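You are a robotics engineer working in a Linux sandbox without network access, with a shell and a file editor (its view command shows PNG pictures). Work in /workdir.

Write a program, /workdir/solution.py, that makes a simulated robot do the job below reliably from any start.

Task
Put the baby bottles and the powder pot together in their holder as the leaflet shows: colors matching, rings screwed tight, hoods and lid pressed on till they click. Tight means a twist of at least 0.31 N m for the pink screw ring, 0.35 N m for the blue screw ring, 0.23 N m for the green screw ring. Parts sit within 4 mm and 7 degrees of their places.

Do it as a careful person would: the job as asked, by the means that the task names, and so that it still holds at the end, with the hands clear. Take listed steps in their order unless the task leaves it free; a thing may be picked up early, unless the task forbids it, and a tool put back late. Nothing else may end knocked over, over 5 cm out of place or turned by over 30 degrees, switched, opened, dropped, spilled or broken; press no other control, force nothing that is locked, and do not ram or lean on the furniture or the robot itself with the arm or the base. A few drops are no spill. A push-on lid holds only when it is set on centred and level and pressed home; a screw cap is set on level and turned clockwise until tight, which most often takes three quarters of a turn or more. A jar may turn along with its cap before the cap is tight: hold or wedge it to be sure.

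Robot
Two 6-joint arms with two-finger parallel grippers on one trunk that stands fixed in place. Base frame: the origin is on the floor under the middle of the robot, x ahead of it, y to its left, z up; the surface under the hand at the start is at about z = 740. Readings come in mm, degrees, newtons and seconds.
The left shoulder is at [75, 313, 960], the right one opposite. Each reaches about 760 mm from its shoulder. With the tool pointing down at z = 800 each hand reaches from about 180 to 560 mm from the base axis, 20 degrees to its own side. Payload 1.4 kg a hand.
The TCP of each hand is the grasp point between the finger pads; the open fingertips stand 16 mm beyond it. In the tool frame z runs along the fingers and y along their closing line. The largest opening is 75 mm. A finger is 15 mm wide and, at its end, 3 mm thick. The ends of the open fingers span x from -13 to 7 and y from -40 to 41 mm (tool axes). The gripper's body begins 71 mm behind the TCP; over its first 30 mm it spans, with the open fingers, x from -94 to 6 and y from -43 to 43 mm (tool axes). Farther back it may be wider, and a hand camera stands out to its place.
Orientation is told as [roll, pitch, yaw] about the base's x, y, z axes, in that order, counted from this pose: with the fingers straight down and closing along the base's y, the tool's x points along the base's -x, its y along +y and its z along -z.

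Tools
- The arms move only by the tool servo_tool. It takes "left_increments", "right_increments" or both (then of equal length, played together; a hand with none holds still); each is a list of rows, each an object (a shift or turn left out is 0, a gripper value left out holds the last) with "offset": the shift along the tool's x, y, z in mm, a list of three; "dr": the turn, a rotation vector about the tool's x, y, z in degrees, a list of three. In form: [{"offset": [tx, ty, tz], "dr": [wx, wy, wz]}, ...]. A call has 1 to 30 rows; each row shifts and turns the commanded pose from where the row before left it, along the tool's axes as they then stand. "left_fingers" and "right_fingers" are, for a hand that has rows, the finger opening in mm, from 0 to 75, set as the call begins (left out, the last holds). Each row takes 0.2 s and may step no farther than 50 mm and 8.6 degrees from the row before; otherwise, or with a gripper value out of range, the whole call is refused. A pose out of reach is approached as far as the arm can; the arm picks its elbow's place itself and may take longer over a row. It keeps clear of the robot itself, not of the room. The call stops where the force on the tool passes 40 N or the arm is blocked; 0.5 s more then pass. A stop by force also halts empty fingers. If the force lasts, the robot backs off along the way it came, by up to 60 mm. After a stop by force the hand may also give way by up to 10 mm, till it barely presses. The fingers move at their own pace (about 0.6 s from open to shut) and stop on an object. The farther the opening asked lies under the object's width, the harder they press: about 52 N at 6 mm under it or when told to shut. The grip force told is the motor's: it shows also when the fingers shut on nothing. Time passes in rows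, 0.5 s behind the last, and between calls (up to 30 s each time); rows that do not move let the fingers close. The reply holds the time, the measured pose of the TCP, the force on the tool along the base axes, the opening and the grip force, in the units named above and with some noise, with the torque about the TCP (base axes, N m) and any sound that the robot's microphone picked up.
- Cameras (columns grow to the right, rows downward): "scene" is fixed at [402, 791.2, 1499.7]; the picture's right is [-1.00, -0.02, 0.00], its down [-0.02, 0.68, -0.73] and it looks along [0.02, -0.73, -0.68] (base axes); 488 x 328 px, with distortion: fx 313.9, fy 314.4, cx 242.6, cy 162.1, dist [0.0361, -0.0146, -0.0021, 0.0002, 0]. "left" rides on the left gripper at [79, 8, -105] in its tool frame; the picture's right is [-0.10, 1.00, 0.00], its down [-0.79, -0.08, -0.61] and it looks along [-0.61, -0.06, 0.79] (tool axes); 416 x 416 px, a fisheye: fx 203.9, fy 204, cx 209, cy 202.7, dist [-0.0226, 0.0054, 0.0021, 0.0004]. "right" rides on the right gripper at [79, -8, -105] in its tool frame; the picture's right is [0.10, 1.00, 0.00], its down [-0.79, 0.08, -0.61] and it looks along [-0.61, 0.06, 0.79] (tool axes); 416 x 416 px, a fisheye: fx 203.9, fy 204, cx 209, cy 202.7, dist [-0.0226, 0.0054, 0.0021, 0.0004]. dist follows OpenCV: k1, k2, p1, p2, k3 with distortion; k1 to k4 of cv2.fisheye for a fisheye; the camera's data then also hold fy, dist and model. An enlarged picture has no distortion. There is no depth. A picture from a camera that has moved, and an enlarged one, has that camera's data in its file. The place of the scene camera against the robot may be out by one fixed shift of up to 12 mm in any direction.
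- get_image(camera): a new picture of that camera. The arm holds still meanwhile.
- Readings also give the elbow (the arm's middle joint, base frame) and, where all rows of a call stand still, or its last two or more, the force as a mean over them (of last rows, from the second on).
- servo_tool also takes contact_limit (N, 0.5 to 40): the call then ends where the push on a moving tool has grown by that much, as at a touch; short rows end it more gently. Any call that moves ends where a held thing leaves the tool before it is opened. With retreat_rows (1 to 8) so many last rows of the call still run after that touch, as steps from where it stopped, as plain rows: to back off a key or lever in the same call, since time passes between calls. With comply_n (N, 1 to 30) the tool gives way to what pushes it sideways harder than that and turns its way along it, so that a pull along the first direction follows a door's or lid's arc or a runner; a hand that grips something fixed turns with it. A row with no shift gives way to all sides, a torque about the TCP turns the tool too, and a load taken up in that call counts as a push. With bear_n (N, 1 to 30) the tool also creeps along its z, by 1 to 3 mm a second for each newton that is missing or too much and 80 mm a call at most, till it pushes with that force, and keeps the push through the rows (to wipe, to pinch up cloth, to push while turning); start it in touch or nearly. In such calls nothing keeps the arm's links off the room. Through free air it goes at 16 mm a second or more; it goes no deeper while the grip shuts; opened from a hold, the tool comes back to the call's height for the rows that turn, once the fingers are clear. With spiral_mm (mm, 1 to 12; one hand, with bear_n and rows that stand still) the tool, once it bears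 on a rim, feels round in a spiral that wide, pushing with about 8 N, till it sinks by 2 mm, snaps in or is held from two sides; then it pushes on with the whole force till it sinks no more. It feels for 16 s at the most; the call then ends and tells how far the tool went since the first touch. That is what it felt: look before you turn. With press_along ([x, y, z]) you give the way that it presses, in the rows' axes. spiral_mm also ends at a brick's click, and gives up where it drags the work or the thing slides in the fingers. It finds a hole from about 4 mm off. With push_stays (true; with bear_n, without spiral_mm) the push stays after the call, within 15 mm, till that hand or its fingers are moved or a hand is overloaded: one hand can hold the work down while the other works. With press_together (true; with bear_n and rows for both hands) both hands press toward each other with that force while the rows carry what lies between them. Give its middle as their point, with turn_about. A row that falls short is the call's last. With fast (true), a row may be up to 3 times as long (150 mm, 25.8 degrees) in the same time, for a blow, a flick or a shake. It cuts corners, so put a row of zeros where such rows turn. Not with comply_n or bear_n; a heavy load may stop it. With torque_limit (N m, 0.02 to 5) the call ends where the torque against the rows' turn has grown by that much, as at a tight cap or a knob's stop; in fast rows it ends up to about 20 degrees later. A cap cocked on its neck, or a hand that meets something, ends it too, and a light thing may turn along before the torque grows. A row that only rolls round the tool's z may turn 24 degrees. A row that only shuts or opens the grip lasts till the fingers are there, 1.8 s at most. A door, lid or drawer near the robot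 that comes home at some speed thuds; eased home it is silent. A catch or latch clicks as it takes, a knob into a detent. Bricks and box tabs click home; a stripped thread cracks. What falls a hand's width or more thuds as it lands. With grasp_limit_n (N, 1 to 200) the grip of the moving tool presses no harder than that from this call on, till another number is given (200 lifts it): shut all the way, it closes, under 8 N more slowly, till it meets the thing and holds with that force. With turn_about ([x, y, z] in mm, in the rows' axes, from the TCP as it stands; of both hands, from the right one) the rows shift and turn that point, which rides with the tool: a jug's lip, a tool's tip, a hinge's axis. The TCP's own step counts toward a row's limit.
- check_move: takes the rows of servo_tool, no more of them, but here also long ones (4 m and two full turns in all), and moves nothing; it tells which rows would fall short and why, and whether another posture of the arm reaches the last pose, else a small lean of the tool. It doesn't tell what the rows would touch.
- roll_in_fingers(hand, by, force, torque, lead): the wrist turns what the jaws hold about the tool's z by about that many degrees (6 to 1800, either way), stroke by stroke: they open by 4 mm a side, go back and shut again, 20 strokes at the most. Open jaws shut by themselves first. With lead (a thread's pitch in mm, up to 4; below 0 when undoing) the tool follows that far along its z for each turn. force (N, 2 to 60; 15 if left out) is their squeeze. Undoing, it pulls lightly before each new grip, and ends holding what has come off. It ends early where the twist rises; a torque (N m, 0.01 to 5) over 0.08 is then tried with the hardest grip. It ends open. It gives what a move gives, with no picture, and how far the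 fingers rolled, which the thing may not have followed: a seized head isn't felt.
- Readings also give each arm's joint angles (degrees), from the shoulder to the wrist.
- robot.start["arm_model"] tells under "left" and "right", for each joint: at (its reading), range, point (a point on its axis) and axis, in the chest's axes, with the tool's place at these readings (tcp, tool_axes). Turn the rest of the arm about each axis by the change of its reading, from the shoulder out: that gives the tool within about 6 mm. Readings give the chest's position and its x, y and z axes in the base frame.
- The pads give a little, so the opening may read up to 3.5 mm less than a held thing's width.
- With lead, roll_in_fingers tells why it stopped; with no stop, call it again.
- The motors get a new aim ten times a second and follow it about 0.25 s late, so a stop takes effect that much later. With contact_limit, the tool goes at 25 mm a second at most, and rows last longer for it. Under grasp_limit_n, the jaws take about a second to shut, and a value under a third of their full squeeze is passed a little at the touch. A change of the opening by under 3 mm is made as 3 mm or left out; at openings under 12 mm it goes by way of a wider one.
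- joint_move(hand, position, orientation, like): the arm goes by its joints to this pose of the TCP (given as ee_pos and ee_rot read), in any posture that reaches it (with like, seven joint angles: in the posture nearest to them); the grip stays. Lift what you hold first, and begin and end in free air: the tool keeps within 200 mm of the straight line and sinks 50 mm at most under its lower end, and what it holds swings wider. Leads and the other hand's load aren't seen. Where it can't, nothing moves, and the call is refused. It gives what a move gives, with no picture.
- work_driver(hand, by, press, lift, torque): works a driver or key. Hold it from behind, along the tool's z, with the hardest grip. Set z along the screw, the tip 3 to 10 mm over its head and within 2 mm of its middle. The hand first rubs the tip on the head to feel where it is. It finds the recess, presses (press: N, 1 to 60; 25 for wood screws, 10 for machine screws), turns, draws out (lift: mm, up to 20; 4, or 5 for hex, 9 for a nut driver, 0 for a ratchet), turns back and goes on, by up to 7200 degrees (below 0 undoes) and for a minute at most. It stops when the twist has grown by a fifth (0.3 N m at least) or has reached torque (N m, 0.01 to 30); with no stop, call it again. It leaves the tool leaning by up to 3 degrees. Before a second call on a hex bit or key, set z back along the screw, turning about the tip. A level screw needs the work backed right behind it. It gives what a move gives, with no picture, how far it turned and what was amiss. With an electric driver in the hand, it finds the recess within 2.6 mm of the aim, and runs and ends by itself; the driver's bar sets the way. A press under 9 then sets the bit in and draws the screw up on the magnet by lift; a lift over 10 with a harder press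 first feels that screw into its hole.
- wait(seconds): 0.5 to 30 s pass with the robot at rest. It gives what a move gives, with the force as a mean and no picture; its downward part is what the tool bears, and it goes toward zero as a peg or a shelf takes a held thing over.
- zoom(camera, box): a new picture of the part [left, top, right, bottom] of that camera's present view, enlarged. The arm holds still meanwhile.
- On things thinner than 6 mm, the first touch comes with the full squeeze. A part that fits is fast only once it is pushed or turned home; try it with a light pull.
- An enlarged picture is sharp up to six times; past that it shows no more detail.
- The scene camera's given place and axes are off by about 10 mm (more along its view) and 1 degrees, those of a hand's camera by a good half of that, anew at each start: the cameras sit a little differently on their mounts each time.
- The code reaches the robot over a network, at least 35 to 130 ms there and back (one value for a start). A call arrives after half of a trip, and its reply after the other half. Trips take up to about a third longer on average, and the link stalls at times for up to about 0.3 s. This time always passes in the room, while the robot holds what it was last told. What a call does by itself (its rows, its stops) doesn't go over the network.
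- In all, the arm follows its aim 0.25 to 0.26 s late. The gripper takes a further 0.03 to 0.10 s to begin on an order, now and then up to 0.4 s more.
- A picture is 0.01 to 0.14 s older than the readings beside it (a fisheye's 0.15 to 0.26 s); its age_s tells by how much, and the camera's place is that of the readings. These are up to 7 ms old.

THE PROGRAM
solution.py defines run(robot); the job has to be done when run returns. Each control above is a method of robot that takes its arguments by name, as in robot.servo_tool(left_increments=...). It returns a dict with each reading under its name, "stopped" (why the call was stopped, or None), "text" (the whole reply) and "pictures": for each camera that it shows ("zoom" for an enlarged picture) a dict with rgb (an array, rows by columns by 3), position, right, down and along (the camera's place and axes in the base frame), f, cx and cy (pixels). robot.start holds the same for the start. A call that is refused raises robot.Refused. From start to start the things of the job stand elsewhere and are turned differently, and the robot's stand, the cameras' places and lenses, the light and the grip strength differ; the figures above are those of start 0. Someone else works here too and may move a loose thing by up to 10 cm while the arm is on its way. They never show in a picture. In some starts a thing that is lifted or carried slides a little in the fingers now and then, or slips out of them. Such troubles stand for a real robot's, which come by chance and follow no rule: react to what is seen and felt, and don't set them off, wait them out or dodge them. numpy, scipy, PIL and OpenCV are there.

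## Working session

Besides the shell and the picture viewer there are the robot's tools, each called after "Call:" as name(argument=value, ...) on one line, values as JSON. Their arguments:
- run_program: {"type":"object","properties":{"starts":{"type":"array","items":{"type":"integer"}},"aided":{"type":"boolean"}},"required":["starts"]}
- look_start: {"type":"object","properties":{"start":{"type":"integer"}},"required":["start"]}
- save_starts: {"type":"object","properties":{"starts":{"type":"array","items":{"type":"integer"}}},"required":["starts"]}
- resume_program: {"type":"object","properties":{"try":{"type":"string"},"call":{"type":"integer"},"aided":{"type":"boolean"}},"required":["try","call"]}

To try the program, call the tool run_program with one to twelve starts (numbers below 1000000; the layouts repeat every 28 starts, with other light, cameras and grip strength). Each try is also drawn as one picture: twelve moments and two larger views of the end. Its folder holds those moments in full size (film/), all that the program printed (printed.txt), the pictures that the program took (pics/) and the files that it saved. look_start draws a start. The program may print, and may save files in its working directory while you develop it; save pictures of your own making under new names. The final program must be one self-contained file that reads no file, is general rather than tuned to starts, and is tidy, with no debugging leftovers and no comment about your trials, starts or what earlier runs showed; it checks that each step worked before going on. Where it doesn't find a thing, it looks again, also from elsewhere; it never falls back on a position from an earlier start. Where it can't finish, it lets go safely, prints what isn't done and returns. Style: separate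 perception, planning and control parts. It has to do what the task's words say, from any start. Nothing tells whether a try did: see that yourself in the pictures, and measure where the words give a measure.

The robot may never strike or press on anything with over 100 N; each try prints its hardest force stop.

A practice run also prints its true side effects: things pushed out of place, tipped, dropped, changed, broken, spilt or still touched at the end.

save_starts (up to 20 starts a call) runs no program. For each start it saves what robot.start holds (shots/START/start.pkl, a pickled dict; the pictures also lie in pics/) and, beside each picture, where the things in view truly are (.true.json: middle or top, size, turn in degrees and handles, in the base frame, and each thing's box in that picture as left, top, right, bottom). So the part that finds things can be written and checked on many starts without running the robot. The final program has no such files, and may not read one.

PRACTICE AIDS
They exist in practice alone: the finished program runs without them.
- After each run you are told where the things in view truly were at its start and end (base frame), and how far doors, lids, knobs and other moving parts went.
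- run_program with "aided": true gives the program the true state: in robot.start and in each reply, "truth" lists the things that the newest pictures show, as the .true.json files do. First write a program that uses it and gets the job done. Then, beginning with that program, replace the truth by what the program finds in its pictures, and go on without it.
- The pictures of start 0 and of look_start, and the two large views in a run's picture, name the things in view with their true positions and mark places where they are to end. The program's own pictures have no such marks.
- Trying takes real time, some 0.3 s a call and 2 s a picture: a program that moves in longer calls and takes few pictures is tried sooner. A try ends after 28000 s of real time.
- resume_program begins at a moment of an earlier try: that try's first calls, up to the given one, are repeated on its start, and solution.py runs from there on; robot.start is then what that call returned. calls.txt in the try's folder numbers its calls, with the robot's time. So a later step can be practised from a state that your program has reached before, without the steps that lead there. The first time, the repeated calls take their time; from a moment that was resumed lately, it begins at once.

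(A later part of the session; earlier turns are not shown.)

```bash
cd /workdir; cat src/h_plan.py
```

```text
# =============================================================================
# Planning
# =============================================================================

SPINS = np.arange(0.0, 360.0, 10.0)
BLOCKER_COST = 8.0
HOP_COST = 3.0
ROLLING = ("bottle", "feeder", "pot", "hood")
TWIST = 50.0
STAND_OFF = 140.0
OTHER = {"left": "right", "right": "left"}


@dataclass
class Handling:
    """How a kind of part is gripped and set in its place."""
    height: float   # of the grip on the part's axis
    depth: float    # of the grip beyond the TCP
    floor: float    # the height on the part that the fingertips stay over
    width: float
    opening: float
    force: float
    early: float    # how far over its last height it is let go
    gate: float     # how far over that it has to be centred
    lift: float     # how far over that it is clear of its stack
    leeway: float   # how far over that it may seem to be when it is in its place
    ease: float     # the lean of the tool that begins to make setting it in place harder
    leans: tuple = ((-60, 70),)
    skew: float = 0.0   # of the fingers' closing line against the square to the part's axis
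    least: float = 0.0   # the opening that the fingers shut to at most
    give: float = 4.0   # by how much the opening may differ from the width

    def __post_init__(self):
        self.lean = np.concatenate([np.arange(low, high + 1, 2.5) for low, high in self.leans])
        lean = self.lean[:, None] + 0 * SPINS
        tip = (FINGERTIP - self.depth) * np.cos(np.radians(lean)) + 8.0 * np.abs(np.sin(np.radians(lean)))
        height = np.maximum(self.height, self.floor + tip)
        rotations = about(2, SPINS) @ about(0, self.skew) @ tool_rotation(0.0, lean)
        self.grasps = pose(height[..., None] * Z, rotations) @ pose(-self.depth * Z)


HANDLING = {
    "bottle": Handling(72.0, 8.0, 0.0, 51.3, 68, 40, 0.0, 30, 55, 12.0, 28),
    "pot": Handling(40.0, 8.0, 30.0, 51.5, 68, 40, 0.0, 30, 55, 12.0, 28),
    "vent": Handling(87.5, 8.0, 0.0, 33.5, 48, 22, 8.0, 9, 100, 5.0, 40, ((-110, 135),)),
    "teat": Handling(9.0, 10.5, 9.0, 22.4, 44, 8, 7.0, 10, 33, 5.5, 9, least=22.0, give=2.4),
    "ring": Handling(7.0, 10.5, 2.5, 51.3, 66, 45, 6.4, 16, 62, 6.5, 15),
    "feeder": Handling(107.5, 8.0, 96.0, 51.3, 66, 59, 0.0, 30, 55, 12.0, 22),
    "hood": Handling(24.0, 6.0, 10.0, 50.3, 66, 40, 0.0, 13, 56, 7.5, 14, give=8.0),
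    "lid": Handling(7.0, 10.5, 2.5, 51.3, 66, 59, 0.0, 13, 40, 6.0, 14),
    "well": Handling(12.0, 8.0, 5.0, 63.7, 74, 59, 0.0, 0, 45, 0.0, 45),
}
# Grips that only serve to bring a part out of a tight or a far place: a vent's tube, its head with the very
# fingertips, a ring's collar, a teat's tip, and the side of what has fallen over.
SPARE_GRIPS = {
    **{kind: [replace(HANDLING[kind], leans=((-135, -62.5), (72.5, 135)))] for kind in ROLLING},
    "vent": [Handling(48.0, 11.5, 0.0, 7.4, 24, 22, 0.0, 0, 0, 0.0, 45, ((-135, -65), (82.5, 135))),
             *(replace(HANDLING["vent"], depth=10.5, opening=45, skew=skew) for skew in (-12.0, 12.0))],
    "ring": [Handling(18.0, 12.5, 13.8, 43.0, 58, 25, 0.0, 0, 0, 0.0, 45)],
    "teat": [Handling(29.0, 11.0, 0.0, 10.0, 32, 8, 0.0, 0, 0, 0.0, 45, give=6.0)],
}
# The second hand's grip on a feeder's body while the ring is tightened.
STEADYING = Handling(42.0, 1.0, 0.0, 51.3, 75, 59, 0.0, 0, 0, 0.0, 0, ((-90, -90),))


class Mishap(Exception):
    """A step did not go as planned."""


@dataclass
class Carry:
    """One hand takes a part and sets it down. grasp is the tool in the part's frame, end the tool's last pose."""
    hand: str
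    part: Part
    handling: Handling
    lean: float
    grasp: np.ndarray
    goal: Part
    end: np.ndarray
    cost: float


@dataclass
class Hold:
    """A part in a hand. inside is its pose in tool axes now, taken the same at first, origin its former pose."""
    hand: str
    part: Part
    handling: Handling
    inside: np.ndarray
    taken: np.ndarray
    origin: np.ndarray

    @property
    def foot(self):
        return self.inside[:3, 3]

    @property
    def skin(self):
        """The load's surface in tool axes; a well stands for the whole holder."""
        offsets = WELL_OFFSETS - WELL_OFFSETS[WELL_ORDER.index(self.part.colour)] if self.part.kind == "well" else [0]
        return np.vstack([apply(self.inside, self.part.shape.skin + offset * X) for offset in offsets])


def approach_height(part):
    """How far over its grasp the open fingers are clear of a part."""
    handling = HANDLING[part.kind]
    if part.axis[2] < 0.9:
        return max(45.0, part.shape.radius + 36)
    return max(handling.lift, 45.0, part.shape.height - handling.height + 22)


def strain(points):
    """A quick guess, for each hand, of how awkward it is to work at points on the table."""
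    radius = np.array([length(flat(points - arm_base(hand))) for hand in SIDE])
    return (np.maximum(radius - 440, 0) / 90) ** 2 + (np.maximum(290 - radius, 0) / 60) ** 2


def cheapest(costs):
    return min(own.min() for own in costs.values())


def longest_run(flags):
    """First index and length of the longest run of true flags round a circle."""
    twice = np.r_[flags, flags]
    return max(((i, int(np.argmin(np.r_[twice[i:i + len(flags)], False]))) for i in range(len(flags))),
               key=lambda run: run[1])


def hands_apart(hand, tools, other_tool):
    """The gap between the two open hands, for each pose of one of them."""
    (own, own_radii), (other, other_radii) = (gripper_balls(h, WIDEST) for h in (hand, OTHER[hand]))
    distances = length(apply(tools, own)[:, :, None] - apply(other_tool, other))
    return (distances - other_radii - own_radii[:, None]).min((1, 2))


def paced(hand, route, speed):
    """Joint angles along a route, one set for each row of at most speed mm."""
    knots = np.linspace(0, len(route) - 1, 24 * (len(route) - 1) + 1)
    fine = np.stack([np.interp(knots, np.arange(len(route)), column) for column in route.T], 1)
    poses = forward(hand, fine)
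    steps = inverse(poses[:-1]) @ poses[1:]
    cost = np.maximum(length(steps[:, :3, 3]), 6.0 * length(turn_vector(steps[:, :3, :3])))
    done = np.r_[0, np.cumsum(cost + 1e-6)]
    count = int(np.ceil(done[-1] / speed))
    count += min(count - 1, 2)
    pace = np.minimum(np.minimum(np.arange(1, count + 1), np.arange(count, 0, -1)), 3.0)
    marks = np.cumsum(pace) / pace.sum() * done[-1]
    return np.stack([np.interp(marks, done, column) for column in fine.T], 1)


class Planner:
    """Chooses grasps, resting places and ways for the arms.

    site holds the wells as they are to stand, stacks the kinds of part that go into each, and failed the carries
    that went wrong, so that they are next tried in another way. grace is by how much the margins are narrowed.
    """

    def __init__(self, models, room, parts):
        self.models, self.room, self.parts = models, room, parts
        self.site, self.stacks, self.failed, self.grace = self.wells, dict(STACKS), [], 0.0
        self.front = min(part.centre[0] for part in parts)

    @property
    def wells(self):
        return [part for part in self.parts if part.kind == "well"]

    def others(self, *parts):
        return [other for other in self.parts if other not in parts]

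    def moving_with(self, part):
        return self.wells if part.kind == "well" else [part]

    def stack(self, well):
        return [well] + sorted((p for p in self.parts if p.well is well), key=lambda p: STEPS.index(p.kind))

    def later(self, part, well):
        """What will stand round a part when its turn comes."""
        step = STEPS.index(part.kind)
        stacks = [Part(kind, own.colour, pose()).seated(own) for own in self.site for kind in self.stacks[own.colour]
                  if STEPS.index(kind) < step + (own is not well)]
        return self.site + stacks + [p for p in self.others(part) if p.loose and STEPS.index(p.kind) >= step]

    def gaps(self, hand, q, opening, obstacles, load=np.zeros((0, 3))):
        """How far the arm and its load stay from the table, the robot's body, the room and each obstacle."""
        middles, radii = gripper_balls(hand, opening)
        tools, joints = self.models[hand].tool(q), arm_chain(hand, q)[1]
        forearm = joints[:, 3:4] + np.array([[0.0], [0.25], [0.5]]) * (joints[:, 2:3] - joints[:, 3:4])
        points = np.concatenate([forearm, apply(tools, np.vstack([middles, load]))], 1)
        radii = np.r_[np.full(3, 38.0), radii, np.zeros(len(load))]
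        gaps = np.full((3 + len(obstacles), len(q)), 99.0)
        gaps[0] = (points[..., 2] - TABLE - radii).min(1)
        gaps[1] = (body_distance(points) - radii)[:, 3:].min(1)
        gaps[2] = (self.room.distance(points) - radii).min(1)
        for row, part in zip(gaps[3:], obstacles):
            near = (length(points[:, ::3] - part.centre) < 150).any(1)
            row[near] = (part.shape.distance(apply(inverse(part.pose), points[near])) - radii).min(1)
        return gaps

    def rate(self, hand, tools, lift, opening, obstacles, ease, under_way=False):
        """The cost of working at each tool pose, coming down from lift mm above it; inf where that can't be.

        A plan that is under way has narrower margins, so that it need not be given up for a small correction.
        """
        grace = min(self.grace + 3.0 * under_way, 6.0)
        q, high = self.models[hand].joints(tools), self.models[hand].nearest(shifted(tools, lift * Z), 2 * grace)
        room = np.minimum(joint_room(q), joint_room(high)) + grace / 2
        fit = (room > 2.5) & (np.minimum(q[..., 2], high[..., 2]) > 21 - grace) & (np.abs(tools[..., 2, 1]) < 0.65)
        costs = np.full(fit.shape, np.inf)
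        if fit.any():
            q, gaps = q[fit], self.gaps(hand, q[fit], opening, obstacles) + grace
            price = np.r_[np.inf, np.inf, [BLOCKER_COST if part.loose else np.inf for part in obstacles]]
            leaning = (angle_between(tools[fit][:, :3, 2], -Z) / ease) ** 2 + 6 * tools[fit][:, 2, 1] ** 2
            cramped = 1.5 * ramp(room[fit], 14, 2) ** 2 + 0.3 * (q[:, 5] / 90) ** 2
            stretched = 2 * ramp(q[:, 2], 55, 21) ** 2 + 4 * ramp(q[:, 2], 40, 21) ** 2
            crowded = (2 * ramp(gaps[1:], 16, 2) ** 2 + np.where(gaps[1:] < 2, price[:, None], 0)).sum(0)
            costs[fit] = np.where(gaps[0] < max(1.5, grace - 2), np.inf, leaning + cramped + stretched + crowded)
        return costs

    def picks(self, part, obstacles, handling=None):
        """For each hand, the costs of taking the part or of setting it down there, by lean and spin."""
        handling = handling or HANDLING[part.kind]
        tools = part.frame @ handling.grasps
        askew = np.abs(SPINS % 180 - 90) * (part.kind == "well")   # the holder is best gripped along its length
        tools[:, askew > 30] = np.nan
        if part.kind == "well":
            obstacles = obstacles + [part.at(part.pose @ pose(way * WELL_PITCH * X)) for way in (-1, 1)]
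        return {hand: self.rate(hand, tools, approach_height(part), handling.opening, obstacles, 45) + (askew / 15) ** 2
                for hand in SIDE}

    def seats(self, goal, obstacles):
        handling = HANDLING[goal.kind]
        tools = shifted(goal.frame @ handling.grasps, handling.early * Z)
        blind = 4 * ramp(handling.lean, 58, 75)[:, None]   # the camera then looks past the stack
        return {hand: self.rate(hand, tools, handling.lift, handling.opening, obstacles, handling.ease) + blind
                for hand in SIDE}

    def still_fits(self, carry):
        """Whether a carry's grasp can be taken as things now stand."""
        part, opening = carry.part, carry.handling.opening
        obstacles = [p.at(p.pose, fixed=True) for p in self.others(*self.moving_with(part))]
        tools = (part.frame @ carry.grasp)[None]
        return np.isfinite(self.rate(carry.hand, tools, 30.0, opening, obstacles, 45, True)[0])

    def stance(self, hold, goal, now):
        """The tool pose that sets a held part down at its goal, not far from the pose now; None if there is none."""
        handling, spins = hold.handling, np.arange(0.0, 1 if goal.kind == "well" else 360, 5.0)
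        tools = goal.frame @ pose(rotation=about(2, spins)) @ inverse(hold.inside)
        tips = apply(tools[0], gripper_balls(hold.hand, handling.width)[0])[:, 2].min()
        tools = shifted(tools, Z * (handling.early if goal.well else np.clip(TABLE + 2 - tips, 0, 8)))
        obstacles = [p.at(p.pose, fixed=True) for p in self.others(*self.moving_with(hold.part))]
        lift, ease = (handling.lift, handling.ease) if goal.well else (30.0, 45)
        costs = self.rate(hold.hand, tools, lift, handling.opening, obstacles, ease, True)
        costs += angle_between(tools[:, :3, 0], now[:3, 0]) / 120
        return tools[costs.argmin()] if np.isfinite(costs.min()) else None

    def refuge(self, hold, now):
        """A tool pose that puts a held part back where it was, or else on a free place of the table."""
        part = hold.part.at(hold.origin)
        places = [[part]] if part.skin[:, 2].min() < TABLE + 12 else []
        if part.loose:
            places += itertools.islice(self.resting_places(hold.part), 60)
        stances = (self.stance(replace(hold, inside=inside), rest, now)
                   for inside in (hold.inside, hold.taken) for ways in places for rest in ways)
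        return next((tool for tool in stances if tool is not None), None)

    def touch(self, part):
        """The hand and the tool pose with which shut fingertips best rest on a part's top."""
        top = part.foot + part.shape.height * Z
        tools = pose(top, tool_rotation(SPINS, np.arange(0.0, 41.0, 5.0)[:, None])) @ pose(-FINGERTIP * Z)
        obstacles = [other for other in self.others(part) if other.well is not part.well]
        costs = {hand: self.rate(hand, tools, 30.0, 0.0, obstacles, 15) for hand in SIDE}
        hand = min(costs, key=lambda own: costs[own].min())
        if np.isinf(costs[hand].min()):
            raise Mishap("there is no room to press it")
        return hand, tools.reshape(-1, 4, 4)[costs[hand].argmin()]

    def viewpoint(self, hold, hover, top, tried):
        """A new tool pose near hover from which the camera looks down on a stack's top, past what the hand holds."""
        model, gripper = self.models[hold.hand], gripper_blocks(hold.handling.width)
        offsets = [radius * direction(SPINS[::3]) + height * Z for radius, height in ((52, 5), (52, 40), (30, 40))]
        tools = shifted(hover, np.vstack(offsets + [5 * Z]))
        q, rim = model.joints(tools), top.centre + (top.shape.radius + 4) * direction(SPINS[::2])
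        gaps = self.gaps(hold.hand, np.nan_to_num(q), hold.handling.width, self.others(hold.part), hold.skin).min(0)
        costs = 3 * ramp(joint_room(q), 8, 0) + 99 * (joint_room(q) < 0) + 20 * ramp(gaps, 16, 0) ** 2
        costs += sum(2.0 * (length((tools - tool)[:, :3, 3]) < 40) for tool in tried)
        for index, tool in enumerate(tools):
            camera = tool @ model.mount
            sight = top.centre - camera[:3, 3]
            bodies = [(block, tool) for block in gripper] + [(hold.part.shape, tool @ hold.inside)]
            costs[index] += (6 * occluded(camera[:3, 3], rim, bodies).mean() + (tool - hover)[2, 3] / 60
                             + ((angle_between(sight, -Z) - 14) / 22) ** 2 + (angle_between(sight, camera[:3, 2]) / 45) ** 4)
        return tools[costs.argmin()]

    def join(self, part, picks, goal, places, handling=None):
        """The best carry. Both ends share the lean; only for the holder they share the spin, too."""
        handling, options = handling or HANDLING[part.kind], []
        for hand in SIDE:
            rest = places[hand] if part.kind == "well" else places[hand].min(1, keepdims=True)
            total = picks[hand] + rest
            for failed in (carry for carry in self.failed if carry.part is part and carry.hand == hand):
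                total = total + 1.5 * ramp(np.abs(handling.lean - failed.lean), 12, 0)[:, None]
            row, spin = np.unravel_index(total.argmin(), total.shape)
            last = spin if part.kind == "well" else places[hand][row].argmin()
            end = shifted(goal.frame @ handling.grasps[row, last], handling.early * Z * bool(goal.well))
            options.append(Carry(hand, part, handling, handling.lean[row], handling.grasps[row, spin], goal, end,
                                 total[row, spin]))
        return min(options, key=lambda carry: carry.cost)

    def resting_places(self, part, well=None, reserved=np.zeros((0, 3))):
        """Free places on the table for a part on its way to a well, the most promising first."""
        spots = np.array(box(np.arange(self.front, 620, 22.0), np.arange(-500, 501, 22.0), [TABLE]))
        taken = np.vstack([other.skin for other in self.others(part) + self.site] + [reserved])
        margin = np.minimum(length(flat(spots[:, None] - taken)).min(1), self.room.space(spots) + 6) - part.shape.reach
        promise = ((strain(part.centre)[:, None] + 0.4 * strain(spots)).min(0) + length(spots - part.centre) / 600
                   + (strain((well or part).foot)[:, None] + strain(spots)).min(0) + 2 * ramp(margin, 70, 15) ** 2)
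        lying = part.kind == "vent" or part.kind in ROLLING and abs(part.axis[2]) < 0.9
        promise[(margin < 18) | (length(flat(spots - part.centre)) < 45) & (not lying)] = np.inf
        while np.isfinite(promise.min()):
            spot = spots[promise.argmin()]
            promise[length(spots - spot) < 40] = np.inf
            ways = [part.at(resting_pose(spot - part.shape.centre[2] * direction(azimuth), azimuth,
                                         *(FALLEN_RESTS | USUAL_RESTS)[part.kind][0])) for azimuth in SPINS[::2] if lying]
            yield [part.at(pose(spot))][:part.kind != "vent"] + [
                way for way in ways
                if self.room.space(way.skin).min() > 10 and length(flat(way.skin[:, None] - taken)).min() > 14]

    def hop(self, part, reserved=np.zeros((0, 3))):
        """The carry to a resting place from which the part gets to its well best, at the cost of both."""
        well, others = self.well_for(part), self.others(part)
        grips = [(handling, self.picks(part, others, handling))
                 for handling in [HANDLING[part.kind]] + SPARE_GRIPS.get(part.kind, [])]
        handling, picks = min(grips, key=lambda grip: cheapest(grip[1]) + 3 * (grip is not grips[0]))
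        later, goal = self.later(part, well), part.seated(well)
        seats, options = self.seats(goal, later), []
        for ways in itertools.islice(self.resting_places(part, well, reserved), 50 * np.isfinite(cheapest(picks))):
            for rest in ways:
                carry = self.join(part, picks, rest, self.picks(rest, others, handling), handling)
                if np.isfinite(carry.cost):
                    carry.cost += min(self.join(rest, self.picks(rest, later), goal, seats).cost, 15.0)
                    options.append(carry)
            if len(options) >= (10 if part.axis[2] > 0.9 and part.kind != "vent" else 40):
                break
        return min(options, key=lambda carry: carry.cost, default=None)

    def well_for(self, part):
        """The well that a loose part is meant for: the one it is over, or else by its rank from right to left."""
        alike = sorted((p for p in self.parts if p.loose and p.name == part.name), key=lambda p: p.centre[1])
        filled = [p.well.colour for p in self.parts if p.kind == part.kind and p.well]
        colours = [c for c in WELL_ORDER if (part.kind, part.colour) in kit({c: self.stacks[c]}) and c not in filled]
        wells = sorted((well for well in self.site if well.colour in colours), key=lambda well: well.foot[1])
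        under = [w for w in wells if length(flat(w.foot - part.centre)) < 22 and part.centre[2] > TABLE + 70]
        return (under + [wells[alike.index(part)]])[0]

    def unblocked(self, carry, depth=0):
        """The carry itself or, where a loose part is in its way, the carry that takes that one aside."""
        if carry is None or not np.isfinite(carry.cost) or depth > 3:
            raise Mishap("there is no way to take it")
        obstacles = [part for part in self.others(carry.part) if part.loose]
        tools = np.array([carry.part.frame @ carry.grasp, carry.end])
        opening = carry.handling.opening
        gaps = self.gaps(carry.hand, self.models[carry.hand].joints(tools), opening, obstacles)[3:].min(1)
        if gaps.min(initial=99) >= 2:
            return carry
        blocker = obstacles[gaps.argmin()]
        reserved = apply(tools, gripper_balls(carry.hand, opening)[0]).reshape(-1, 3)
        return self.unblocked(self.hop(blocker, reserved), depth + 1)

    def somehow(self, plan, *arguments):
        """What a way of planning yields, with narrower margins if nothing else helps."""
        for grace in (0.0, 2.5, 5.0):
            self.grace = grace
            with suppress(Mishap):
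                return plan(*arguments)
        raise Mishap("there is no way to take it")

    def next_carry(self, part, hops):
        """The next carry on a loose part's way into the holder; hops tells how many it has had."""
        well, others = self.well_for(part), self.others(part)
        picks, goal = self.picks(part, others), part.seated(well)
        carry = self.join(part, picks, goal, self.seats(goal, others))
        if carry.cost > HOP_COST * (1 + hops) + cheapest(picks) or np.isinf(carry.cost):
            hop = self.hop(part)
            if hop and hop.cost + HOP_COST * (1 + hops) < carry.cost:
                carry = hop
        return self.unblocked(carry)

    def rescue(self):
        """A carry that brings out a part which could not be taken once the holder is filled, if there is one."""
        for part in (p for p in self.parts if p.loose):
            well = self.well_for(part)
            later = cheapest(self.picks(part, self.later(part, well)))
            if later > 5 and later > 2 + cheapest(self.picks(part, self.others(part))):
                return self.unblocked(self.hop(part))
        return None

    def site_costs(self, feet):
        """For holders whose wells stand at the given feet, a guess of what the job would cost."""
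        radius = np.array([length(flat(feet - arm_base(hand))) for hand in SIDE])
        screwing = ((np.maximum(radius - 440, 0) / 45) ** 2 + (np.maximum(290 - radius, 0) / 30) ** 2).min(0)
        costs = screwing[:, :3].sum(1) + 3 * (ramp(self.room.distance(feet + 60 * Z), 130, 50) ** 2).sum(1)
        for part in (p for p in self.parts if p.loose):
            there = strain(feet[:, WELL_ORDER.index(self.well_for(part).colour)])
            direct = (np.maximum(strain(part.centre)[:, None], there) + 2 * there).min(0)
            costs += np.minimum(direct, HOP_COST + strain(part.centre).min() + 2 * there.min(0))
            gap = length(flat(feet[:, :, None] - part.skin[::3])).min((1, 2)) - 50
            costs += HOP_COST * np.where(gap < 6, 1.0, 0.2 * ramp(gap, 50, 6))
        return costs

    def holder_carry(self):
        """Chooses where the holder is to stand and tells the next carry toward that; none if it stands well."""
        wells = self.site = self.wells
        poses = np.array(box(np.arange(self.front, 540, 15.0), np.arange(-300, 301, 20.0), np.arange(-180, 180, 10.0)))
        feet = flat(poses)[:, None] + WELL_OFFSETS[:, None] * direction(poses[:, 2:]) + wells[0].foot[2] * Z
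        swing = np.abs(wrap(poses[:, 2] - heading(wells[0].pose[:3, 0])))
        keep = (self.room.space(feet).min(1) > 48) & (swing < 115) & (feet[..., 0].min(1) >= self.front)
        costs = self.site_costs(feet[keep]) + 2 * HOP_COST + swing[keep] / 60
        staying = self.site_costs(np.array([[well.foot for well in wells]]))[0]
        picks = {index: self.picks(wells[index], self.others(*wells)) for index in (1, 2)}
        for place in poses[keep][np.argsort(costs)[:min(200, np.sum(costs < staying))]]:
            site = holder_wells(flat(place), place[2])
            in_way = [part for part in self.others(*wells)
                      if min(length(flat(part.skin - well.foot)).min() for well in site) < 56]
            rest = [part for part in self.others(*wells, *in_way)]
            carry = min((self.join(wells[i], picks[i], site[i], self.picks(site[i], rest)) for i in picks),
                        key=lambda option: option.cost)
            if np.isfinite(carry.cost):
                self.site = site
                if not in_way:
                    return self.unblocked(carry)
                return self.unblocked(self.hop(in_way[0]))
        if staying > costs.min(initial=np.inf) + 25:
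            raise Mishap("the holder is out of reach")
        return None

    @staticmethod
    def detours(start, goal):
        """Ways between two sets of joint angles, from the straight one to those that rise or draw the arm in."""
        up = np.array([0, -1, 0, 1, 0, 0])
        rises = sorted(itertools.product((0, 6, 13, 22), repeat=2), key=sum)
        for first, second in rises:
            yield [start + first * up, goal + second * up]
        for drawn_in in ([10, 90, 70], [-8, 85, 80]):
            for first, second in rises:
                middle = [np.r_[q[0], drawn_in, 90, q[5]] for q in (start, goal)]
                yield [start + first * up, *middle, goal + second * up]

    def route(self, hand, start, goal, opening, obstacles, load, upright=None):
        """Joint angles on the clearest way through the air. upright is an axis of the tool that has to stay so."""
        model, best = self.models[hand], (-np.inf, None)
        for knots in self.detours(start, goal):
            knots = np.clip(knots, JOINT_MIN + 1, JOINT_MAX - 1)
            path = np.vstack([start, paced(hand, np.vstack([start, knots, goal]), 20.0)])
            tools = model.tool(path)
            if upright is not None:
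                level = model.joints(turned(tools, align(tools[:, :3, :3] @ upright, Z), tools[:, :3, 3]))[1:-1]
                path[1:-1] = np.where(joint_room(level)[:, None] > 0, level, path[1:-1])
            gaps = self.gaps(hand, path, opening, obstacles, load)
            gone = np.r_[0, np.cumsum(length(np.diff(tools[:, :3, 3], axis=0)))]
            wanted = np.minimum(gaps[:, :1] + 0.1 * gone, gaps[:, -1:] + 0.1 * (gone[-1] - gone)).clip(max=25)
            score = (gaps - wanted).min() + 3
            if score > best[0] + 1:
                best = (score, path[1:])
            if score >= 0:
                break
        return best[1]

    def stroke(self, ring, hands=SIDE):
        """The hand and the tool poses of the best clockwise stroke round a ring."""
        handling, options = HANDLING["ring"], []
        tools = ring.frame @ handling.grasps[np.isin(handling.lean, np.arange(0, 46, 5))]
        obstacles = [part for part in self.others(ring) if part.well is not ring.well]
        for hand in hands:
            for row, costs in zip(tools, self.rate(hand, tools, 50.0, handling.opening, obstacles, 20)):
                first, count = longest_run(costs < min(costs.min() + 3, BLOCKER_COST))
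                run = (first + np.arange(count))[::-1][:19] % len(SPINS)
                if count > 4:
                    options.append((600 / (10 * len(run) - 10) + costs[run].mean(), hand, row[run]))
        if not options:
            raise Mishap("there is no room to turn it")
        return min(options, key=lambda option: option[0])[1:]

    def lifting(self, feeder):
        """The carry that takes a feeder out of its well and back into it."""
        others = self.others(feeder)
        return self.unblocked(self.join(feeder, self.picks(feeder, others), feeder, self.seats(feeder, others)))

    def margins(self, hand, tools, obstacles, load=np.zeros((0, 3))):
        """For each pose of the open hand, the lesser of the degrees left to its joints and of the mm left round it."""
        q = self.models[hand].joints(tools)
        room = np.minimum(joint_room(q), np.nan_to_num(q[:, 2]) - 21)
        if room.max() > 0:
            room[room > 0] = np.minimum(room[room > 0], self.gaps(hand, q[room > 0], WIDEST, obstacles, load).min(0) - 15)
        return room

    def meeting(self, hold):
        """Where in the air a held feeder is best twisted: the pose of the tool that holds it and that of the other.

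        The feeder leans toward the side of the hand on its ring, so that both hands come from above.
        """
        helper, obstacles, count = OTHER[hold.hand], self.others(hold.part), len(SPINS)
        grips, holds = pose(rotation=about(2, SPINS)) @ inverse(hold.inside), STEADYING.grasps[0]
        swept = (np.arange(count)[:, None] - np.arange(int(TWIST / 10) + 1)) % count
        apart = hands_apart(hold.hand, grips, holds[0])[swept].min(-1)
        apart = apart[(np.arange(count) - np.arange(count)[:, None]) % count]
        options = []
        for x, y, z, azimuth in itertools.product((340, 390), (-40, 40), (930, 985, 1040), (105, 125)):
            frame = pose([x, y, z], about(2, SIDE[hold.hand] * azimuth) @ about(1, 45)) @ pose(-hold.part.shape.centre)
            twisting = self.margins(hold.hand, frame @ grips, obstacles, hold.skin)[swept].min(-1)
            steadying = np.min([self.margins(helper, frame @ holds @ pose(-back * Z), obstacles) + back / 20
                                for back in (0, STAND_OFF / 2, STAND_OFF)], 0)
            scores = np.minimum(np.minimum(steadying[:, None], twisting), apart - 12)
            spin, own = np.unravel_index(scores.argmax(), scores.shape)
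            if scores.max() > 2:
                options.append((min(scores.max(), 14) - z / 40, frame @ grips[own], frame @ holds[spin]))
        if not options:
            raise Mishap("there is no room for both hands")
        return max(options, key=lambda option: option[0])[1:]
```

```bash
cd /workdir; cat exp/z_log.py exp/zz.py exp/z_teat2.py; cat dev/lg.sh dev/ed.py
```

```text
# ---------------------------------------------------------------- development log
import pickle, time as _time, functools, traceback, os, copy
np.set_printoptions(precision=1, suppress=True, linewidth=220)
_LOG = open('log.txt', 'w'); _PICS = open('looks.pkl', 'wb'); _S = dict(calls=0, job=None, depth=0, pics=0, truth=None)
def log(*a):
    j = _S['job']; t = j.body.reply['time'] if j else 0
    print('%6.1f #%d' % (t, _S['calls']), '  ' * _S['depth'], *a, file=_LOG, flush=True)
def _lean(T): return int(round(np.degrees(np.arcsin(-T[2, 0]))))
def _fmt(v):
    if isinstance(v, Part): return '%s@%s/%.0f' % (v.name, v.centre.round(1), angle_between(v.axis, Z))
    if isinstance(v, Arm): return v.hand[0].upper()
    if isinstance(v, Carry): return 'Carry(%s %s%s lean %d -> %s %s lean %d cost %.1f)' % (v.hand, _fmt(v.part), '' if v.handling is HANDLING[v.part.kind] else ' SPARE', _lean(v.part.frame @ v.grasp), 'seat' if v.goal.well else 'rest', v.goal.centre.round(), _lean(v.end), v.cost)
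    if isinstance(v, np.ndarray) and v.shape == (4, 4): return 'T%s yaw %d lean %d' % (v[:3, 3].round(1), heading(-v[:3, 0]), _lean(v))
    if isinstance(v, np.ndarray): return str(v.round(1)) if v.size < 7 else 'arr%s' % (v.shape,)
    if isinstance(v, (tuple, list)): return '(' + ', '.join(_fmt(x) for x in v[:5]) + ')'
    if isinstance(v, float): return '%.2f' % v
    if isinstance(v, Picture): return 'pic%d' % getattr(v, 'number', -1)
    if isinstance(v, Fit): return 'Fit q%.2f s%.2f' % (v.quality, v.share)
    if isinstance(v, Sighting): return 'Sight %.2f %s' % (v.score, _fmt(v.part))
    return str(v)[:60]
def _wrap(cls, name, after=None):
    f = getattr(cls, name)
    @functools.wraps(f)
    def g(self, *a, **k):
        log(name, *[_fmt(x) for x in a]); _S['depth'] += 1
        try: r = f(self, *a, **k)
        except Mishap as e: log('MISHAP', e); raise
        finally: _S['depth'] -= 1
        extra = after(self, *a) if after else ''
        if r is not None or extra: log(' ', name, '->', _fmt(r), extra or '')
        return r
    setattr(cls, name, g)
def _true(point, n=1):
    T = _S['truth'] or []
    T = sorted(T, key=lambda t: length(np.array(t['centre']) - point))[:n]
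    return ' '.join('[%s %s yaw %s tilt %s z%s]' % (t['name'], t['centre'], t['yaw'], t['tilt'], t['foot_top_z']) for t in T)
_call = Body.call
def _logged_call(self, control, ways=None, **k):
    r = _call(self, control, ways, **k); _S['calls'] += 1
    if r.get('truth'): _S['truth'] = r['truth']
    if control == 'servo_tool':
        special = {x: (v if isinstance(v, bool) else np.round(v, 2)) for x, v in k.items() if not x.endswith(('increments','along'))}
        for h in SIDE:
            if h + '_increments' in k and (r['stopped'] or r.get('heard') or set(special) - {'left_fingers', 'right_fingers'}):
                a = self.arms[h]
                log('.', h[0], len(k[h + '_increments']), ' '.join('%s=%s' % x for x in special.items()), _fmt(a.tool), 'F', r.get(h + '_mean force', r[h + '_ft_force']), 'M', r[h + '_ft_torque'], 'w', a.opening, 'gf', r[h + '_grasp_force'], r.get('heard') or '', (r['stopped'] or '')[:70],
                    {x: v for x, v in r.items() if not x.startswith(('left', 'right', 'chest', 'stop')) and x not in ('stopped', 'text', 'time', 'truth', 'pictures', 'heard')} or '')
    return r
Body.call = _logged_call
_pinit = Picture.__init__
def _logged_picture(self, data, arm):
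    _pinit(self, data, arm); j = _S['job']; self.number = _S['pics']; _S['pics'] += 1
    d = dict(data); d['rgb'] = cv2.imencode('.png', data['rgb'])[1]
    parts = [(p.kind, p.colour, p.pose, j.parts.index(p.well) if p.well else None) for p in j.parts] if j else []
    pickle.dump(dict(n=self.number, data=d, hand=arm.hand, q=arm.q, slack=arm.slack, w=arm.opening, model=dict(arm.model.__dict__), parts=parts, truth=_S['truth'], held=j.parts.index(j.hold.part) if j and j.hold else None), _PICS); _PICS.flush()
Picture.__init__ = _logged_picture
def _wrapf(name, show):
    f = globals()[name]
    def g(*a, **k):
        r = f(*a, **k); s = show(r, *a)
        if s: log('~', name, s)
        return r
    globals()[name] = g
_wrapf('fit_tilted', lambda r, pic, part, *a: '%s %s d%s score %.2f %s' % (_fmt(pic), _fmt(r[0]), (r[0].centre - part.centre).round(1), r[1], _true(r[0].centre)))
_wrapf('overlap', lambda r, pic, part, *a: part.well is not None and not pic.lens.fisheye and _S['job'].hold is not None and '%s %.2f' % (part.kind, r))
_wrapf('judge', lambda r, pic, part, *a: not pic.lens.fisheye and '%s %s d%s %s' % (_fmt(pic), _fmt(r), (r.part.centre - part.centre).round(1), _true(r.part.centre)))
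_wrapf('fit_parts', lambda r, pic, parts, *a: not pic.lens.fisheye and (len(parts) > 1 or parts[0].kind == 'well' or np.array_equal(a[1], (10, 10, 2.0)) or np.array_equal(a[1], (4, 4, 2.0))) and _S['job'] and _S['job'].planner and '%s %s %s d%s' % (_fmt(pic), [p.kind for p in parts], _fmt(r), (apply(r.motion, parts[-1].centre) - parts[-1].centre).round(1)))
_review = review
def review(picture, parts, carried):
    before = [p.centre for p in parts]; _review(picture, parts, carried)
    moved = ['%s %s' % (p.name, (p.centre - b).round()) for p, b in zip(parts, before) if length(p.centre - b) > 9]
    if moved: log('~ review', _fmt(picture), 'moved', moved)
for _n in ('take_stock', 'look_round', 'take', 'relay', 'seat', 'sight_seat', 'press', 'tighten', 'screw_down', 'steady', 'twist', 'press_home', 'let_go', 'lower_on', 'inspect', 'put_away', 'put_aside', 'put_down_here'):
    _wrap(Job, _n)
_wrap(Job, 'look_at_held', lambda j, arm: 'inside %s axis %s' % (j.hold.inside[:3, 3].round(1), (100 * j.hold.inside[:3, 2]).round()))
_lo = Job.is_down
def _lower(self, arm, seat):
    r = _lo(self, arm, seat); log('  is_down', r); log('  lowered', ((arm.tool @ self.hold.inside)[:3, 3] - seat).round(1)); return r
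Job.is_down = _lower
_so = Job.slide_on
def _slide_on(self, arm, seat):
    def tr():
        T = self.body.call('get_image', camera=arm.hand).get('truth') if AIDED else None
        if not T: return ''
        c = (arm.tool @ self.hold.inside)[:3, 3]; near = lambda k: min([t for t in T if k in t['name']], key=lambda t: length(flat(np.array(t['centre']) - c)), default=None)
        t, v = near('teat'), near('vent')
        ax = unit(flat(arm.tool[:3, 0])); R = np.array([ax, np.cross(Z, ax)])
        return '?' if t is None or v is None else 'd%s tilt %d/%d z%d' % ((R @ (np.array(t['centre']) - v['centre'])).round().astype(int), t['tilt'], v['tilt'], t['foot_top_z'][0])
    w = arm.opening; a = tr(); log('before', a); z = (arm.tool @ self.hold.inside)[2, 3] - seat[2] + 7; r = _so(self, arm, seat); log('SLIDE', r, 'z %.1f %.1f' % (z, (arm.tool @ self.hold.inside)[2, 3] - seat[2] + 7), 'lean', _lean(arm.tool), 'q3 %.0f' % arm.q[2], 'w', w, arm.opening, 'gf', arm.reading('grasp_force'), '|', a, '|', tr()); return r
Job.slide_on = _slide_on
_ls = Job.look_at_seat
def _look_at_seat(self, arm, well, seat):
    n = _S['pics']; r = _ls(self, arm, well, seat); log('GATE pic%d' % n, self.hold.part.kind, 'prior', seat.round(2).tolist(), 'd', (r - seat).round(1)); return r
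Job.look_at_seat = _look_at_seat
_ex = Body.exert
def _exert(self, efforts):
    r = _ex(self, efforts)
    for h, e in efforts.items():
        a = self.arms[h]; log('. push', h[0], '%.0f' % length(e[1]), _fmt(a.tool), 'F', a.reading('ft_force'), 'w', a.opening, self.reply.get('heard') or '', r or '')
    return r
Body.exert = _exert
_ds = Job.descend
def _descend(self, arm, tool, height):
    c = _S['calls']
    try: _ds(self, arm, tool, height)
    finally: log('DESC', (arm.tool - tool)[:3, 3].round(1), 'q3 %.0f' % arm.q[2], 'droop', arm.droop.round(1), 'calls', _S['calls'] - c, 'grace', self.planner.grace)
Job.descend = _descend
_mv = Body.move
def _move(self, routes, *a, **k):
    r = _mv(self, routes, *a, **k)
    if r == FELL_SHORT: log('SHORT', {h: (self.arms[h].q - routes[h][-1]).round(1) for h in routes}, {h: self.arms[h].q for h in routes})
    return r
Body.move = _move
_centre = Arm.centre
def _logged_centre(self, point, target, within):
    a = (target - apply(self.tool, point)).round(1); c = _S['calls']; _centre(self, point, target, within)
    log('centre', a, '->', (target - apply(self.tool, point)).round(1), _S['calls'] - c)
Arm.centre = _logged_centre
_step = Job.step
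def _logged_step(self):
    state = {k: v for k, v in self.__dict__.items() if k not in ('body', 'arms')}
    arms = {h: {k: v for k, v in a.__dict__.items() if k != 'body'} for h, a in self.arms.items()}
    def plain(o):
        return o
    if not os.path.exists('room.pkl'): pickle.dump(self.planner.room.__dict__, open('room.pkl', 'wb'))
    P = self.parts
    pickle.dump(dict(parts=[(p.kind, p.colour, p.pose, P.index(p.well) if p.well else None, p in self.fast, self.hops[p]) for p in P], front=self.planner.front,
                     failures=dict(self.failures), surveys=self.surveys, unsure=self.unsure, holder_set=self.holder_set,
                     arms={h: dict(model=dict(a.model.__dict__), lens=dict(a.lens.__dict__), q=a.q, slack=a.slack, droop=a.droop, trail=a.trail) for h, a in self.arms.items()}),
                open('state_%d.pkl' % _S['calls'], 'wb'))
    log('=== step, cpu %.0f' % _time.process_time())
    if STOP_AT and STOP_AT(self): return False
    return _step(self)
Job.step = _logged_step
STOP_AT = lambda job: sum(job.failures.values()) > 7; RESUME = None; AIDED = True
def _resumed(robot, folder, call):
    st = pickle.load(open(f'{folder}/state_{call}.pkl', 'rb')); first = robot.start
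    start = pickle.load(open('/workdir/shots/0/start.pkl', 'rb'))
    robot.start = dict(robot.wait(seconds=0.5), pictures=start['pictures']); job = Job(robot); _S['calls'] = call + 1
    for h, a in job.arms.items():
        d = st['arms'][h]; a.model.__dict__.update(d['model']); a.lens.__dict__.update(d['lens']); a.slack, a.droop, a.trail = d['slack'], d['droop'], d['trail']
    job.parts[:] = [Part(*p[:3]) for p in st['parts']]
    for p, (_, _, _, w, fast, hops) in zip(job.parts, st['parts']):
        p.well = None if w is None else job.parts[w]; job.hops[p] = hops
        if fast: job.fast.add(p)
    room = Room.__new__(Room); room.__dict__ = pickle.load(open(f'{folder}/room.pkl', 'rb'))
    job.planner = Planner({h: a.model for h, a in job.arms.items()}, room, job.parts); job.planner.front = st['front']
    job.surveys, job.unsure, job.holder_set = st['surveys'], st['unsure'], st['holder_set']
    job.take_stock = lambda: None
    return job
def run(robot):
    job = _resumed(robot, *RESUME) if RESUME else Job(robot); _S['job'] = job
    try: job.assemble()
    except Mishap as mishap: print(f"Stopping: {mishap}")
    except Exception: traceback.print_exc(file=_LOG); _LOG.flush(); print(traceback.format_exc()[-900:])
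    job.report(); print('time %.0f calls %d cpu %.0f' % (job.body.reply['time'], _S['calls'], _time.process_time()))
import sys as _sys, builtins as _b
def print(*a, **k):
    e = _sys.exc_info()[1]
    if e is not None and not isinstance(e, Mishap) and 'file' not in k: _b.print('UNEXPECTED', traceback.format_exc()[-1500:], file=_LOG, flush=True); _b.print('UNEXPECTED', end=' ')
    _b.print(*a, **k)

def yaws(job, arm, tag, colour):
    T=job.body.call('get_image',camera='scene').get('truth')
    if not T: return
    d={t['name']:t for t in T}
    r,b=d.get(colour+' screw ring'),d.get(colour+' baby bottle')
    s = 'TRUE %s' % tag
    if r and b: s+=' ring %s tilt %s/%s yaw %s/%s rel %s' % (r['centre'],r['tilt'],b['tilt'],r['yaw'],b['yaw'],(b['yaw']-r['yaw'])%360)
    else: s+=' '+str(list(d))[:200]
    log(s)
_tw = Job.twist
def _twist(self, arm, helper):
    c=self.hold.part.colour; first=inverse(helper.tool) @ arm.tool; axis=self.hold.inside[:3,2]
    if AIDED: yaws(self, arm, 'before', c)
    ax=self.hold.part.axis; t0=arm.tool
    def line(*a, **k):
        r = Arm.line(arm, *a, **k)
        log('TW rel %.1f torque %.2f helper %.2f push %.1f moved' % (-turn_vector((inverse(first) @ inverse(helper.tool) @ arm.tool)[:3, :3]) @ axis, arm.reading("ft_torque") @ ax, helper.reading("ft_torque") @ ax, arm.reading("ft_force") @ ax), (arm.tool-t0)[:3,3].round(), helper.opening, r)
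        return r
    arm.line = line
    try: r = _tw(self, arm, helper)
    finally: del arm.line
    if AIDED: yaws(self, arm, 'after', c)
    return r
Job.twist = _twist

_sc = Job.screw
def _screw(self, arm, stroke):
    def move(*a, **k):
        r = Arm.move(arm, *a, **k); log('SCREW end', (arm.tool-stroke[-1])[:3,3].round(1), turn_vector(stroke[-1][:3,:3].T@arm.tool[:3,:3]).round(1), 'F', arm.reading('ft_force'), 'M', arm.reading('ft_torque'), arm.opening, r); return r
    arm.move = move
    try: _sc(self, arm, stroke)
    finally: del arm.move
Job.screw = _screw

def run(robot):
    job = Job(robot); _S['job'] = job; job.take_stock(); pl = job.planner
    while job.next_part().kind != 'teat' or not job.holder_set:
        if not job.step(): return
    job.next_part = (lambda f: lambda: (lambda p: p if p and p.kind == 'teat' else None)(f()))(job.next_part)
    low = Job.lower_on; plan = [0, 0, 0, 0, 0, 0, 1.5, -1.5, 1.5, 0, 0, 0, 2.5, -2.5, 2.5, 3.5, -3.5, 0]; state = dict(first=True)
    def lower(self, arm, well, end, aside):
        if state['first'] and plan: aside = plan.pop(0)
        state['first'] = False; log('ASIDE', aside); return low(self, arm, well, end, aside)
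    Job.lower_on = lower
    while plan:
        for _ in range(12):
            state['first'] = True; job.failures.clear(); job.hops.clear(); pl.failed.clear()
            if job.next_part() is None and not job.unsure or not job.step(): break
        teats = [p for p in job.parts if p.kind == 'teat' and p.well]
        if not teats or not plan: break
        for part in teats:
            try:
                well, part.well = part.well, None; H = SPARE_GRIPS['teat'][0]; others = pl.others(part); picks = pl.picks(part, others, H)
                options = [pl.join(part, picks, r, pl.picks(r, others, H), H) for ways in itertools.islice(pl.resting_places(part, well), 8) for r in ways]
                job.carry(min(options, key=lambda c: c.cost))
            except Mishap as m: print('off', m); job.let_go()
#!/bin/bash
# lg.sh run pattern before after [max]; only the best of several fits of one picture is shown
f=/workdir/runs/$1/log.txt; [ -f $f ] || f=$(ls /workdir/runs/$1*/log.txt | head -1)
python3 - "$f" <<'P' | grep -m${5:-1} -B$3 -A$4 -E "$2" | cut -c1-${W:-200}
import sys,re
L=[re.sub(r' M \[[^]]*\]|(left|right)_fingers=0|\.0\b|array','',re.sub(r' +',' ',l).replace('[ ','[').replace(' ]',']')).replace('grasp_limit_n','g').replace('fit_tilted','ft').strip() for l in open(sys.argv[1])]
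out=[]
for l in L:
    m=re.search(r'~ ft (pic\d+).*score (\S+)',l)
    if m and out:
        p=re.search(r'~ ft (pic\d+).*score (\S+)',out[-1])
        if p and p[1]==m[1]:
            if float(m[2])>float(p[2]): out[-1]=l
            out[-1]=out[-1].rstrip('+')+'+'
            continue
    out.append(l)
try: print('\n'.join(out))
except BrokenPipeError: pass
P
def sub(f,a,b,n=1):
    f={'a':'a_geometry','b':'b_models','c':'c_vision','d':'d_calibration','e':'e_search','f':'f_room','g':'g_closeup','h':'h_plan','i':'i_control','j':'j_job'}.get(f) and '/workdir/src/%s.py'%{'a':'a_geometry','b':'b_models','c':'c_vision','d':'d_calibration','e':'e_search','f':'f_room','g':'g_closeup','h':'h_plan','i':'i_control','j':'j_job'}[f] or f
    s=open(f).read(); assert s.count(a)==n,(f,a,s.count(a)); open(f,'w').write(s.replace(a,b))
```

```bash
cd /workdir; grep -n "TEAT_RIM\|^FINGERTIP" src/*.py; sed -n 1,145p src/g_closeup.py
```

```text
src/b_models.py:132:TEAT_RIM = 2.5
src/b_models.py:226:FINGERTIP = 15.0
src/j_job.py:280:        return shifted(place, (tips[:, 2].min() - TEAT_RIM - place[2, 3]) * Z)


# =============================================================================
# Perception: close looks and things that have moved
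# =============================================================================

# The radius and the height of a ring on each kind of part that shows its colour from above.
RIMS = {"well": (30, 26), "bottle": (26, 80), "pot": (22, 55), "vent": (13, 90), "teat": (9, 16), "ring": (21, 19),
        "feeder": (21, 120), "hood": (22, 40), "lid": (22, 12)}


def framing(lens, camera, parts, margin, floor):
    """The square of a camera's view that holds what of the parts lies over a height, with a margin in mm."""
    points = np.vstack([part.skin for part in parts])
    points = apply(inverse(camera), points[points[:, 2] > floor])
    pixels = lens.project(points)
    low, high = pixels.min(0), pixels.max(0)
    half = np.clip(max(high - low) / 2 + margin * lens.focal[0] / length(points.mean(0)), 35, 130)
    middle = np.clip((low + high) / 2, half, lens.size - half)
    return np.round(np.r_[middle - half, middle + half]).astype(int).tolist()


def grounded(part):
    """The part's pose, put on the table if it is seen in it or barely over it."""
    gap = part.skin[:, 2].min() - TABLE
    return shifted(part.pose, -gap * Z) if gap < 4 else part.pose


def shift_all(parts, motion):
    for part in parts:
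        part.pose = pose(apply(motion, part.foot), turn(turn_vector(motion[:3, :3] @ part.pose[:3, :3])))


def level_part(motion, point):
    """What a motion does within the table's plane, at a point."""
    return shifted(turned(pose(), about(2, heading(motion[:3, 0])), point), flat(apply(motion, point) - point))


def fit_tilted(picture, part, others, search, spread, tilt, axes=np.eye(3), pivot=None):
    """The part as it is fitted with the given freedom, and the score of that."""
    for _ in range(3 if part.kind == "vent" else 1):   # seen end on, a vent shows its tilt only faintly
        fit = fit_parts(picture, [part], search, spread, tilt, others, axes, pivot)
        part = part.at(fit.motion @ part.pose)
    return part, float(np.sqrt(fit.quality * overlap(picture, part, others)))


def fit_held(picture, part, others):
    """The part as it truly sits between the fingers, where it may have slid, swung and been squashed."""
    axes, pivot = picture.tool[:3, :3], apply(picture.tool, 8.0 * Z)
    across = axes[:, 1] @ part.pose[:3, :3]
    soft = 0.6 * part.shape.soft < picture.opening < part.shape.soft - 0.8
    give = 1 - (picture.opening + 0.8) / part.shape.soft if soft else 0.0
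    squash = pose(rotation=np.eye(3) - give * np.outer(across, across))

    def fitted(angle, search, spread, swing):
        guess = part.at(turned(part.pose, turn(angle * axes[:, 1]), pivot) @ squash)
        found, score = fit_tilted(picture, guess, others, search, spread, swing, axes, pivot)
        place = found.pose @ np.linalg.inv(squash)
        if teat:   # its size in the picture hardly tells its distance, but its rim lies against the fingertips
            sight = found.centre - picture.eye
            place = shifted(place, (guess.centre - found.centre) @ guess.axis / (sight @ guess.axis) * sight)
        return part.at(place), score

    vent, teat = part.kind == "vent", part.kind == "teat"
    best = fitted(0, 6.0, (3, 1, 2), 12.0 if vent else (0.7, 0.7 if teat else 3, 0.7))
    for angle in (0, -12, 12, -26, 26):
        if best[1] < 0.6:
            found, score = fitted(angle, 16.0, (10, 1, 10), 12.0 if vent else (2, 6, 2))
            best = max(best, (found, score - 0.15), key=lambda option: option[1])
    return best


def fit_seated(picture, part, others):
    """The part as it sits on its stack, maybe askew, and the score of that."""
    best = fit_tilted(picture, part, others, 9.0, (6, 6, 4), (3, 3, 0))
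    for angle in range(0, 360, 60):
        if best[1] < 0.55:
            guess = part.at(shifted(turned(part.pose, turn(22 * direction(angle)), part.foot), 6 * Z))
            found, score = fit_tilted(picture, guess, others, 14.0, (10, 10, 5), (9, 9, 0))
            best = max(best, (found, score - 0.08), key=lambda option: option[1])
    return best


def rim_search(picture, parts, middle):
    """The motion that best lays the parts' rims on their colours, within a hand's width of where they were."""
    cell = 4.0
    line, radii = cell * np.arange(-70, 71), cell * np.hypot(*np.indices((21, 21)) - 10)
    moves = np.array(box(line[42:-42], line[42:-42], np.arange(-60.0, 61.0, 3.0)))
    scores = 0.0
    for part in parts:
        (radius, height), offset = RIMS[part.kind], part.foot - middle
        pixels = picture.pixels(middle + np.reshape(box(line, line, [offset[2] + height]), (len(line), -1, 3)))
        rim = (np.abs(radii - radius) < 2.6).astype(np.float32)
        match = cv2.filter2D(sample(picture.paint(part), pixels) * picture.lens.covers(pixels), -1, rim / rim.sum())
        places = moves + length(flat(offset)) * direction(heading(offset) + moves[:, 2])
        cells = np.round(places[:, :2] / cell).astype(int) + 70
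        scores = scores + match[cells[:, 0], cells[:, 1]]
    move = moves[scores.argmax()]
    return shifted(turned(pose(), about(2, move[2]), middle), flat(move))


def follow_holder(picture, fixed, others):
    """Moves the wells and what is in them to where the picture shows them."""
    middle = np.mean([part.foot for part in fixed if part.kind == "well"], 0)

    def fitted(motion):
        fit = fit_parts(picture, [part.at(motion @ part.pose) for part in fixed], 9.0, (15, 15, 2), (0, 0, 4), others)
        return fit.quality, level_part(fit.motion @ motion, middle)

    shown = sum(outline(picture, part, others + [p for p in fixed if p is not part]).share
                for part in fixed if length(part.foot - picture.eye) < 430 and picture.sees(part.centre, -20))
    if shown > 1.5:
        best = fitted(pose())
        if best[0] < 0.45:
            quality, motion = fitted(rim_search(picture, fixed, middle))
            best = (quality, motion) if quality > best[0] + 0.08 else best
        if best[0] > 0.3:
            shift_all(fixed, best[1])


def follow_part(picture, part, others):
    """Moves a loose part to where the picture shows it."""
    if (length(part.centre - picture.eye) > 430 or not picture.sees(part.centre, 15)
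            or outline(picture, part, others).share < 0.7):
        return
    best = judge(picture, part, 8.0, others, 2.0)
    if best.score < 0.45:
        near = [s for s in detect(picture, [(part.kind, part.colour)], others, True)
                if length(s.part.centre - part.centre) < 150 and s.score > max(0.55, best.score + 0.2)]
        best = max([best] + near, key=lambda sighting: sighting.score)
    found = best.part
    gap, sight = found.skin[:, 2].min() - TABLE, found.centre - picture.eye
    place = shifted(found.pose, -gap / sight[2] * sight) if 4 < gap < 25 and part.kind != "vent" else grounded(found)
    if best.score > 0.55 and length(part.at(place).centre - part.centre) > 5:
        part.pose = place


def review(picture, parts, carried):
    """Brings the places of the parts that are not carried up to date with a wide picture."""
    fixed = [part for part in parts if not part.loose and part not in carried]
    if fixed:
        follow_holder(picture, fixed, [p for p in parts if p not in fixed])
    for part in parts:
        if part.loose and part not in carried:
            follow_part(picture, part, [p for p in parts if p is not part])
```

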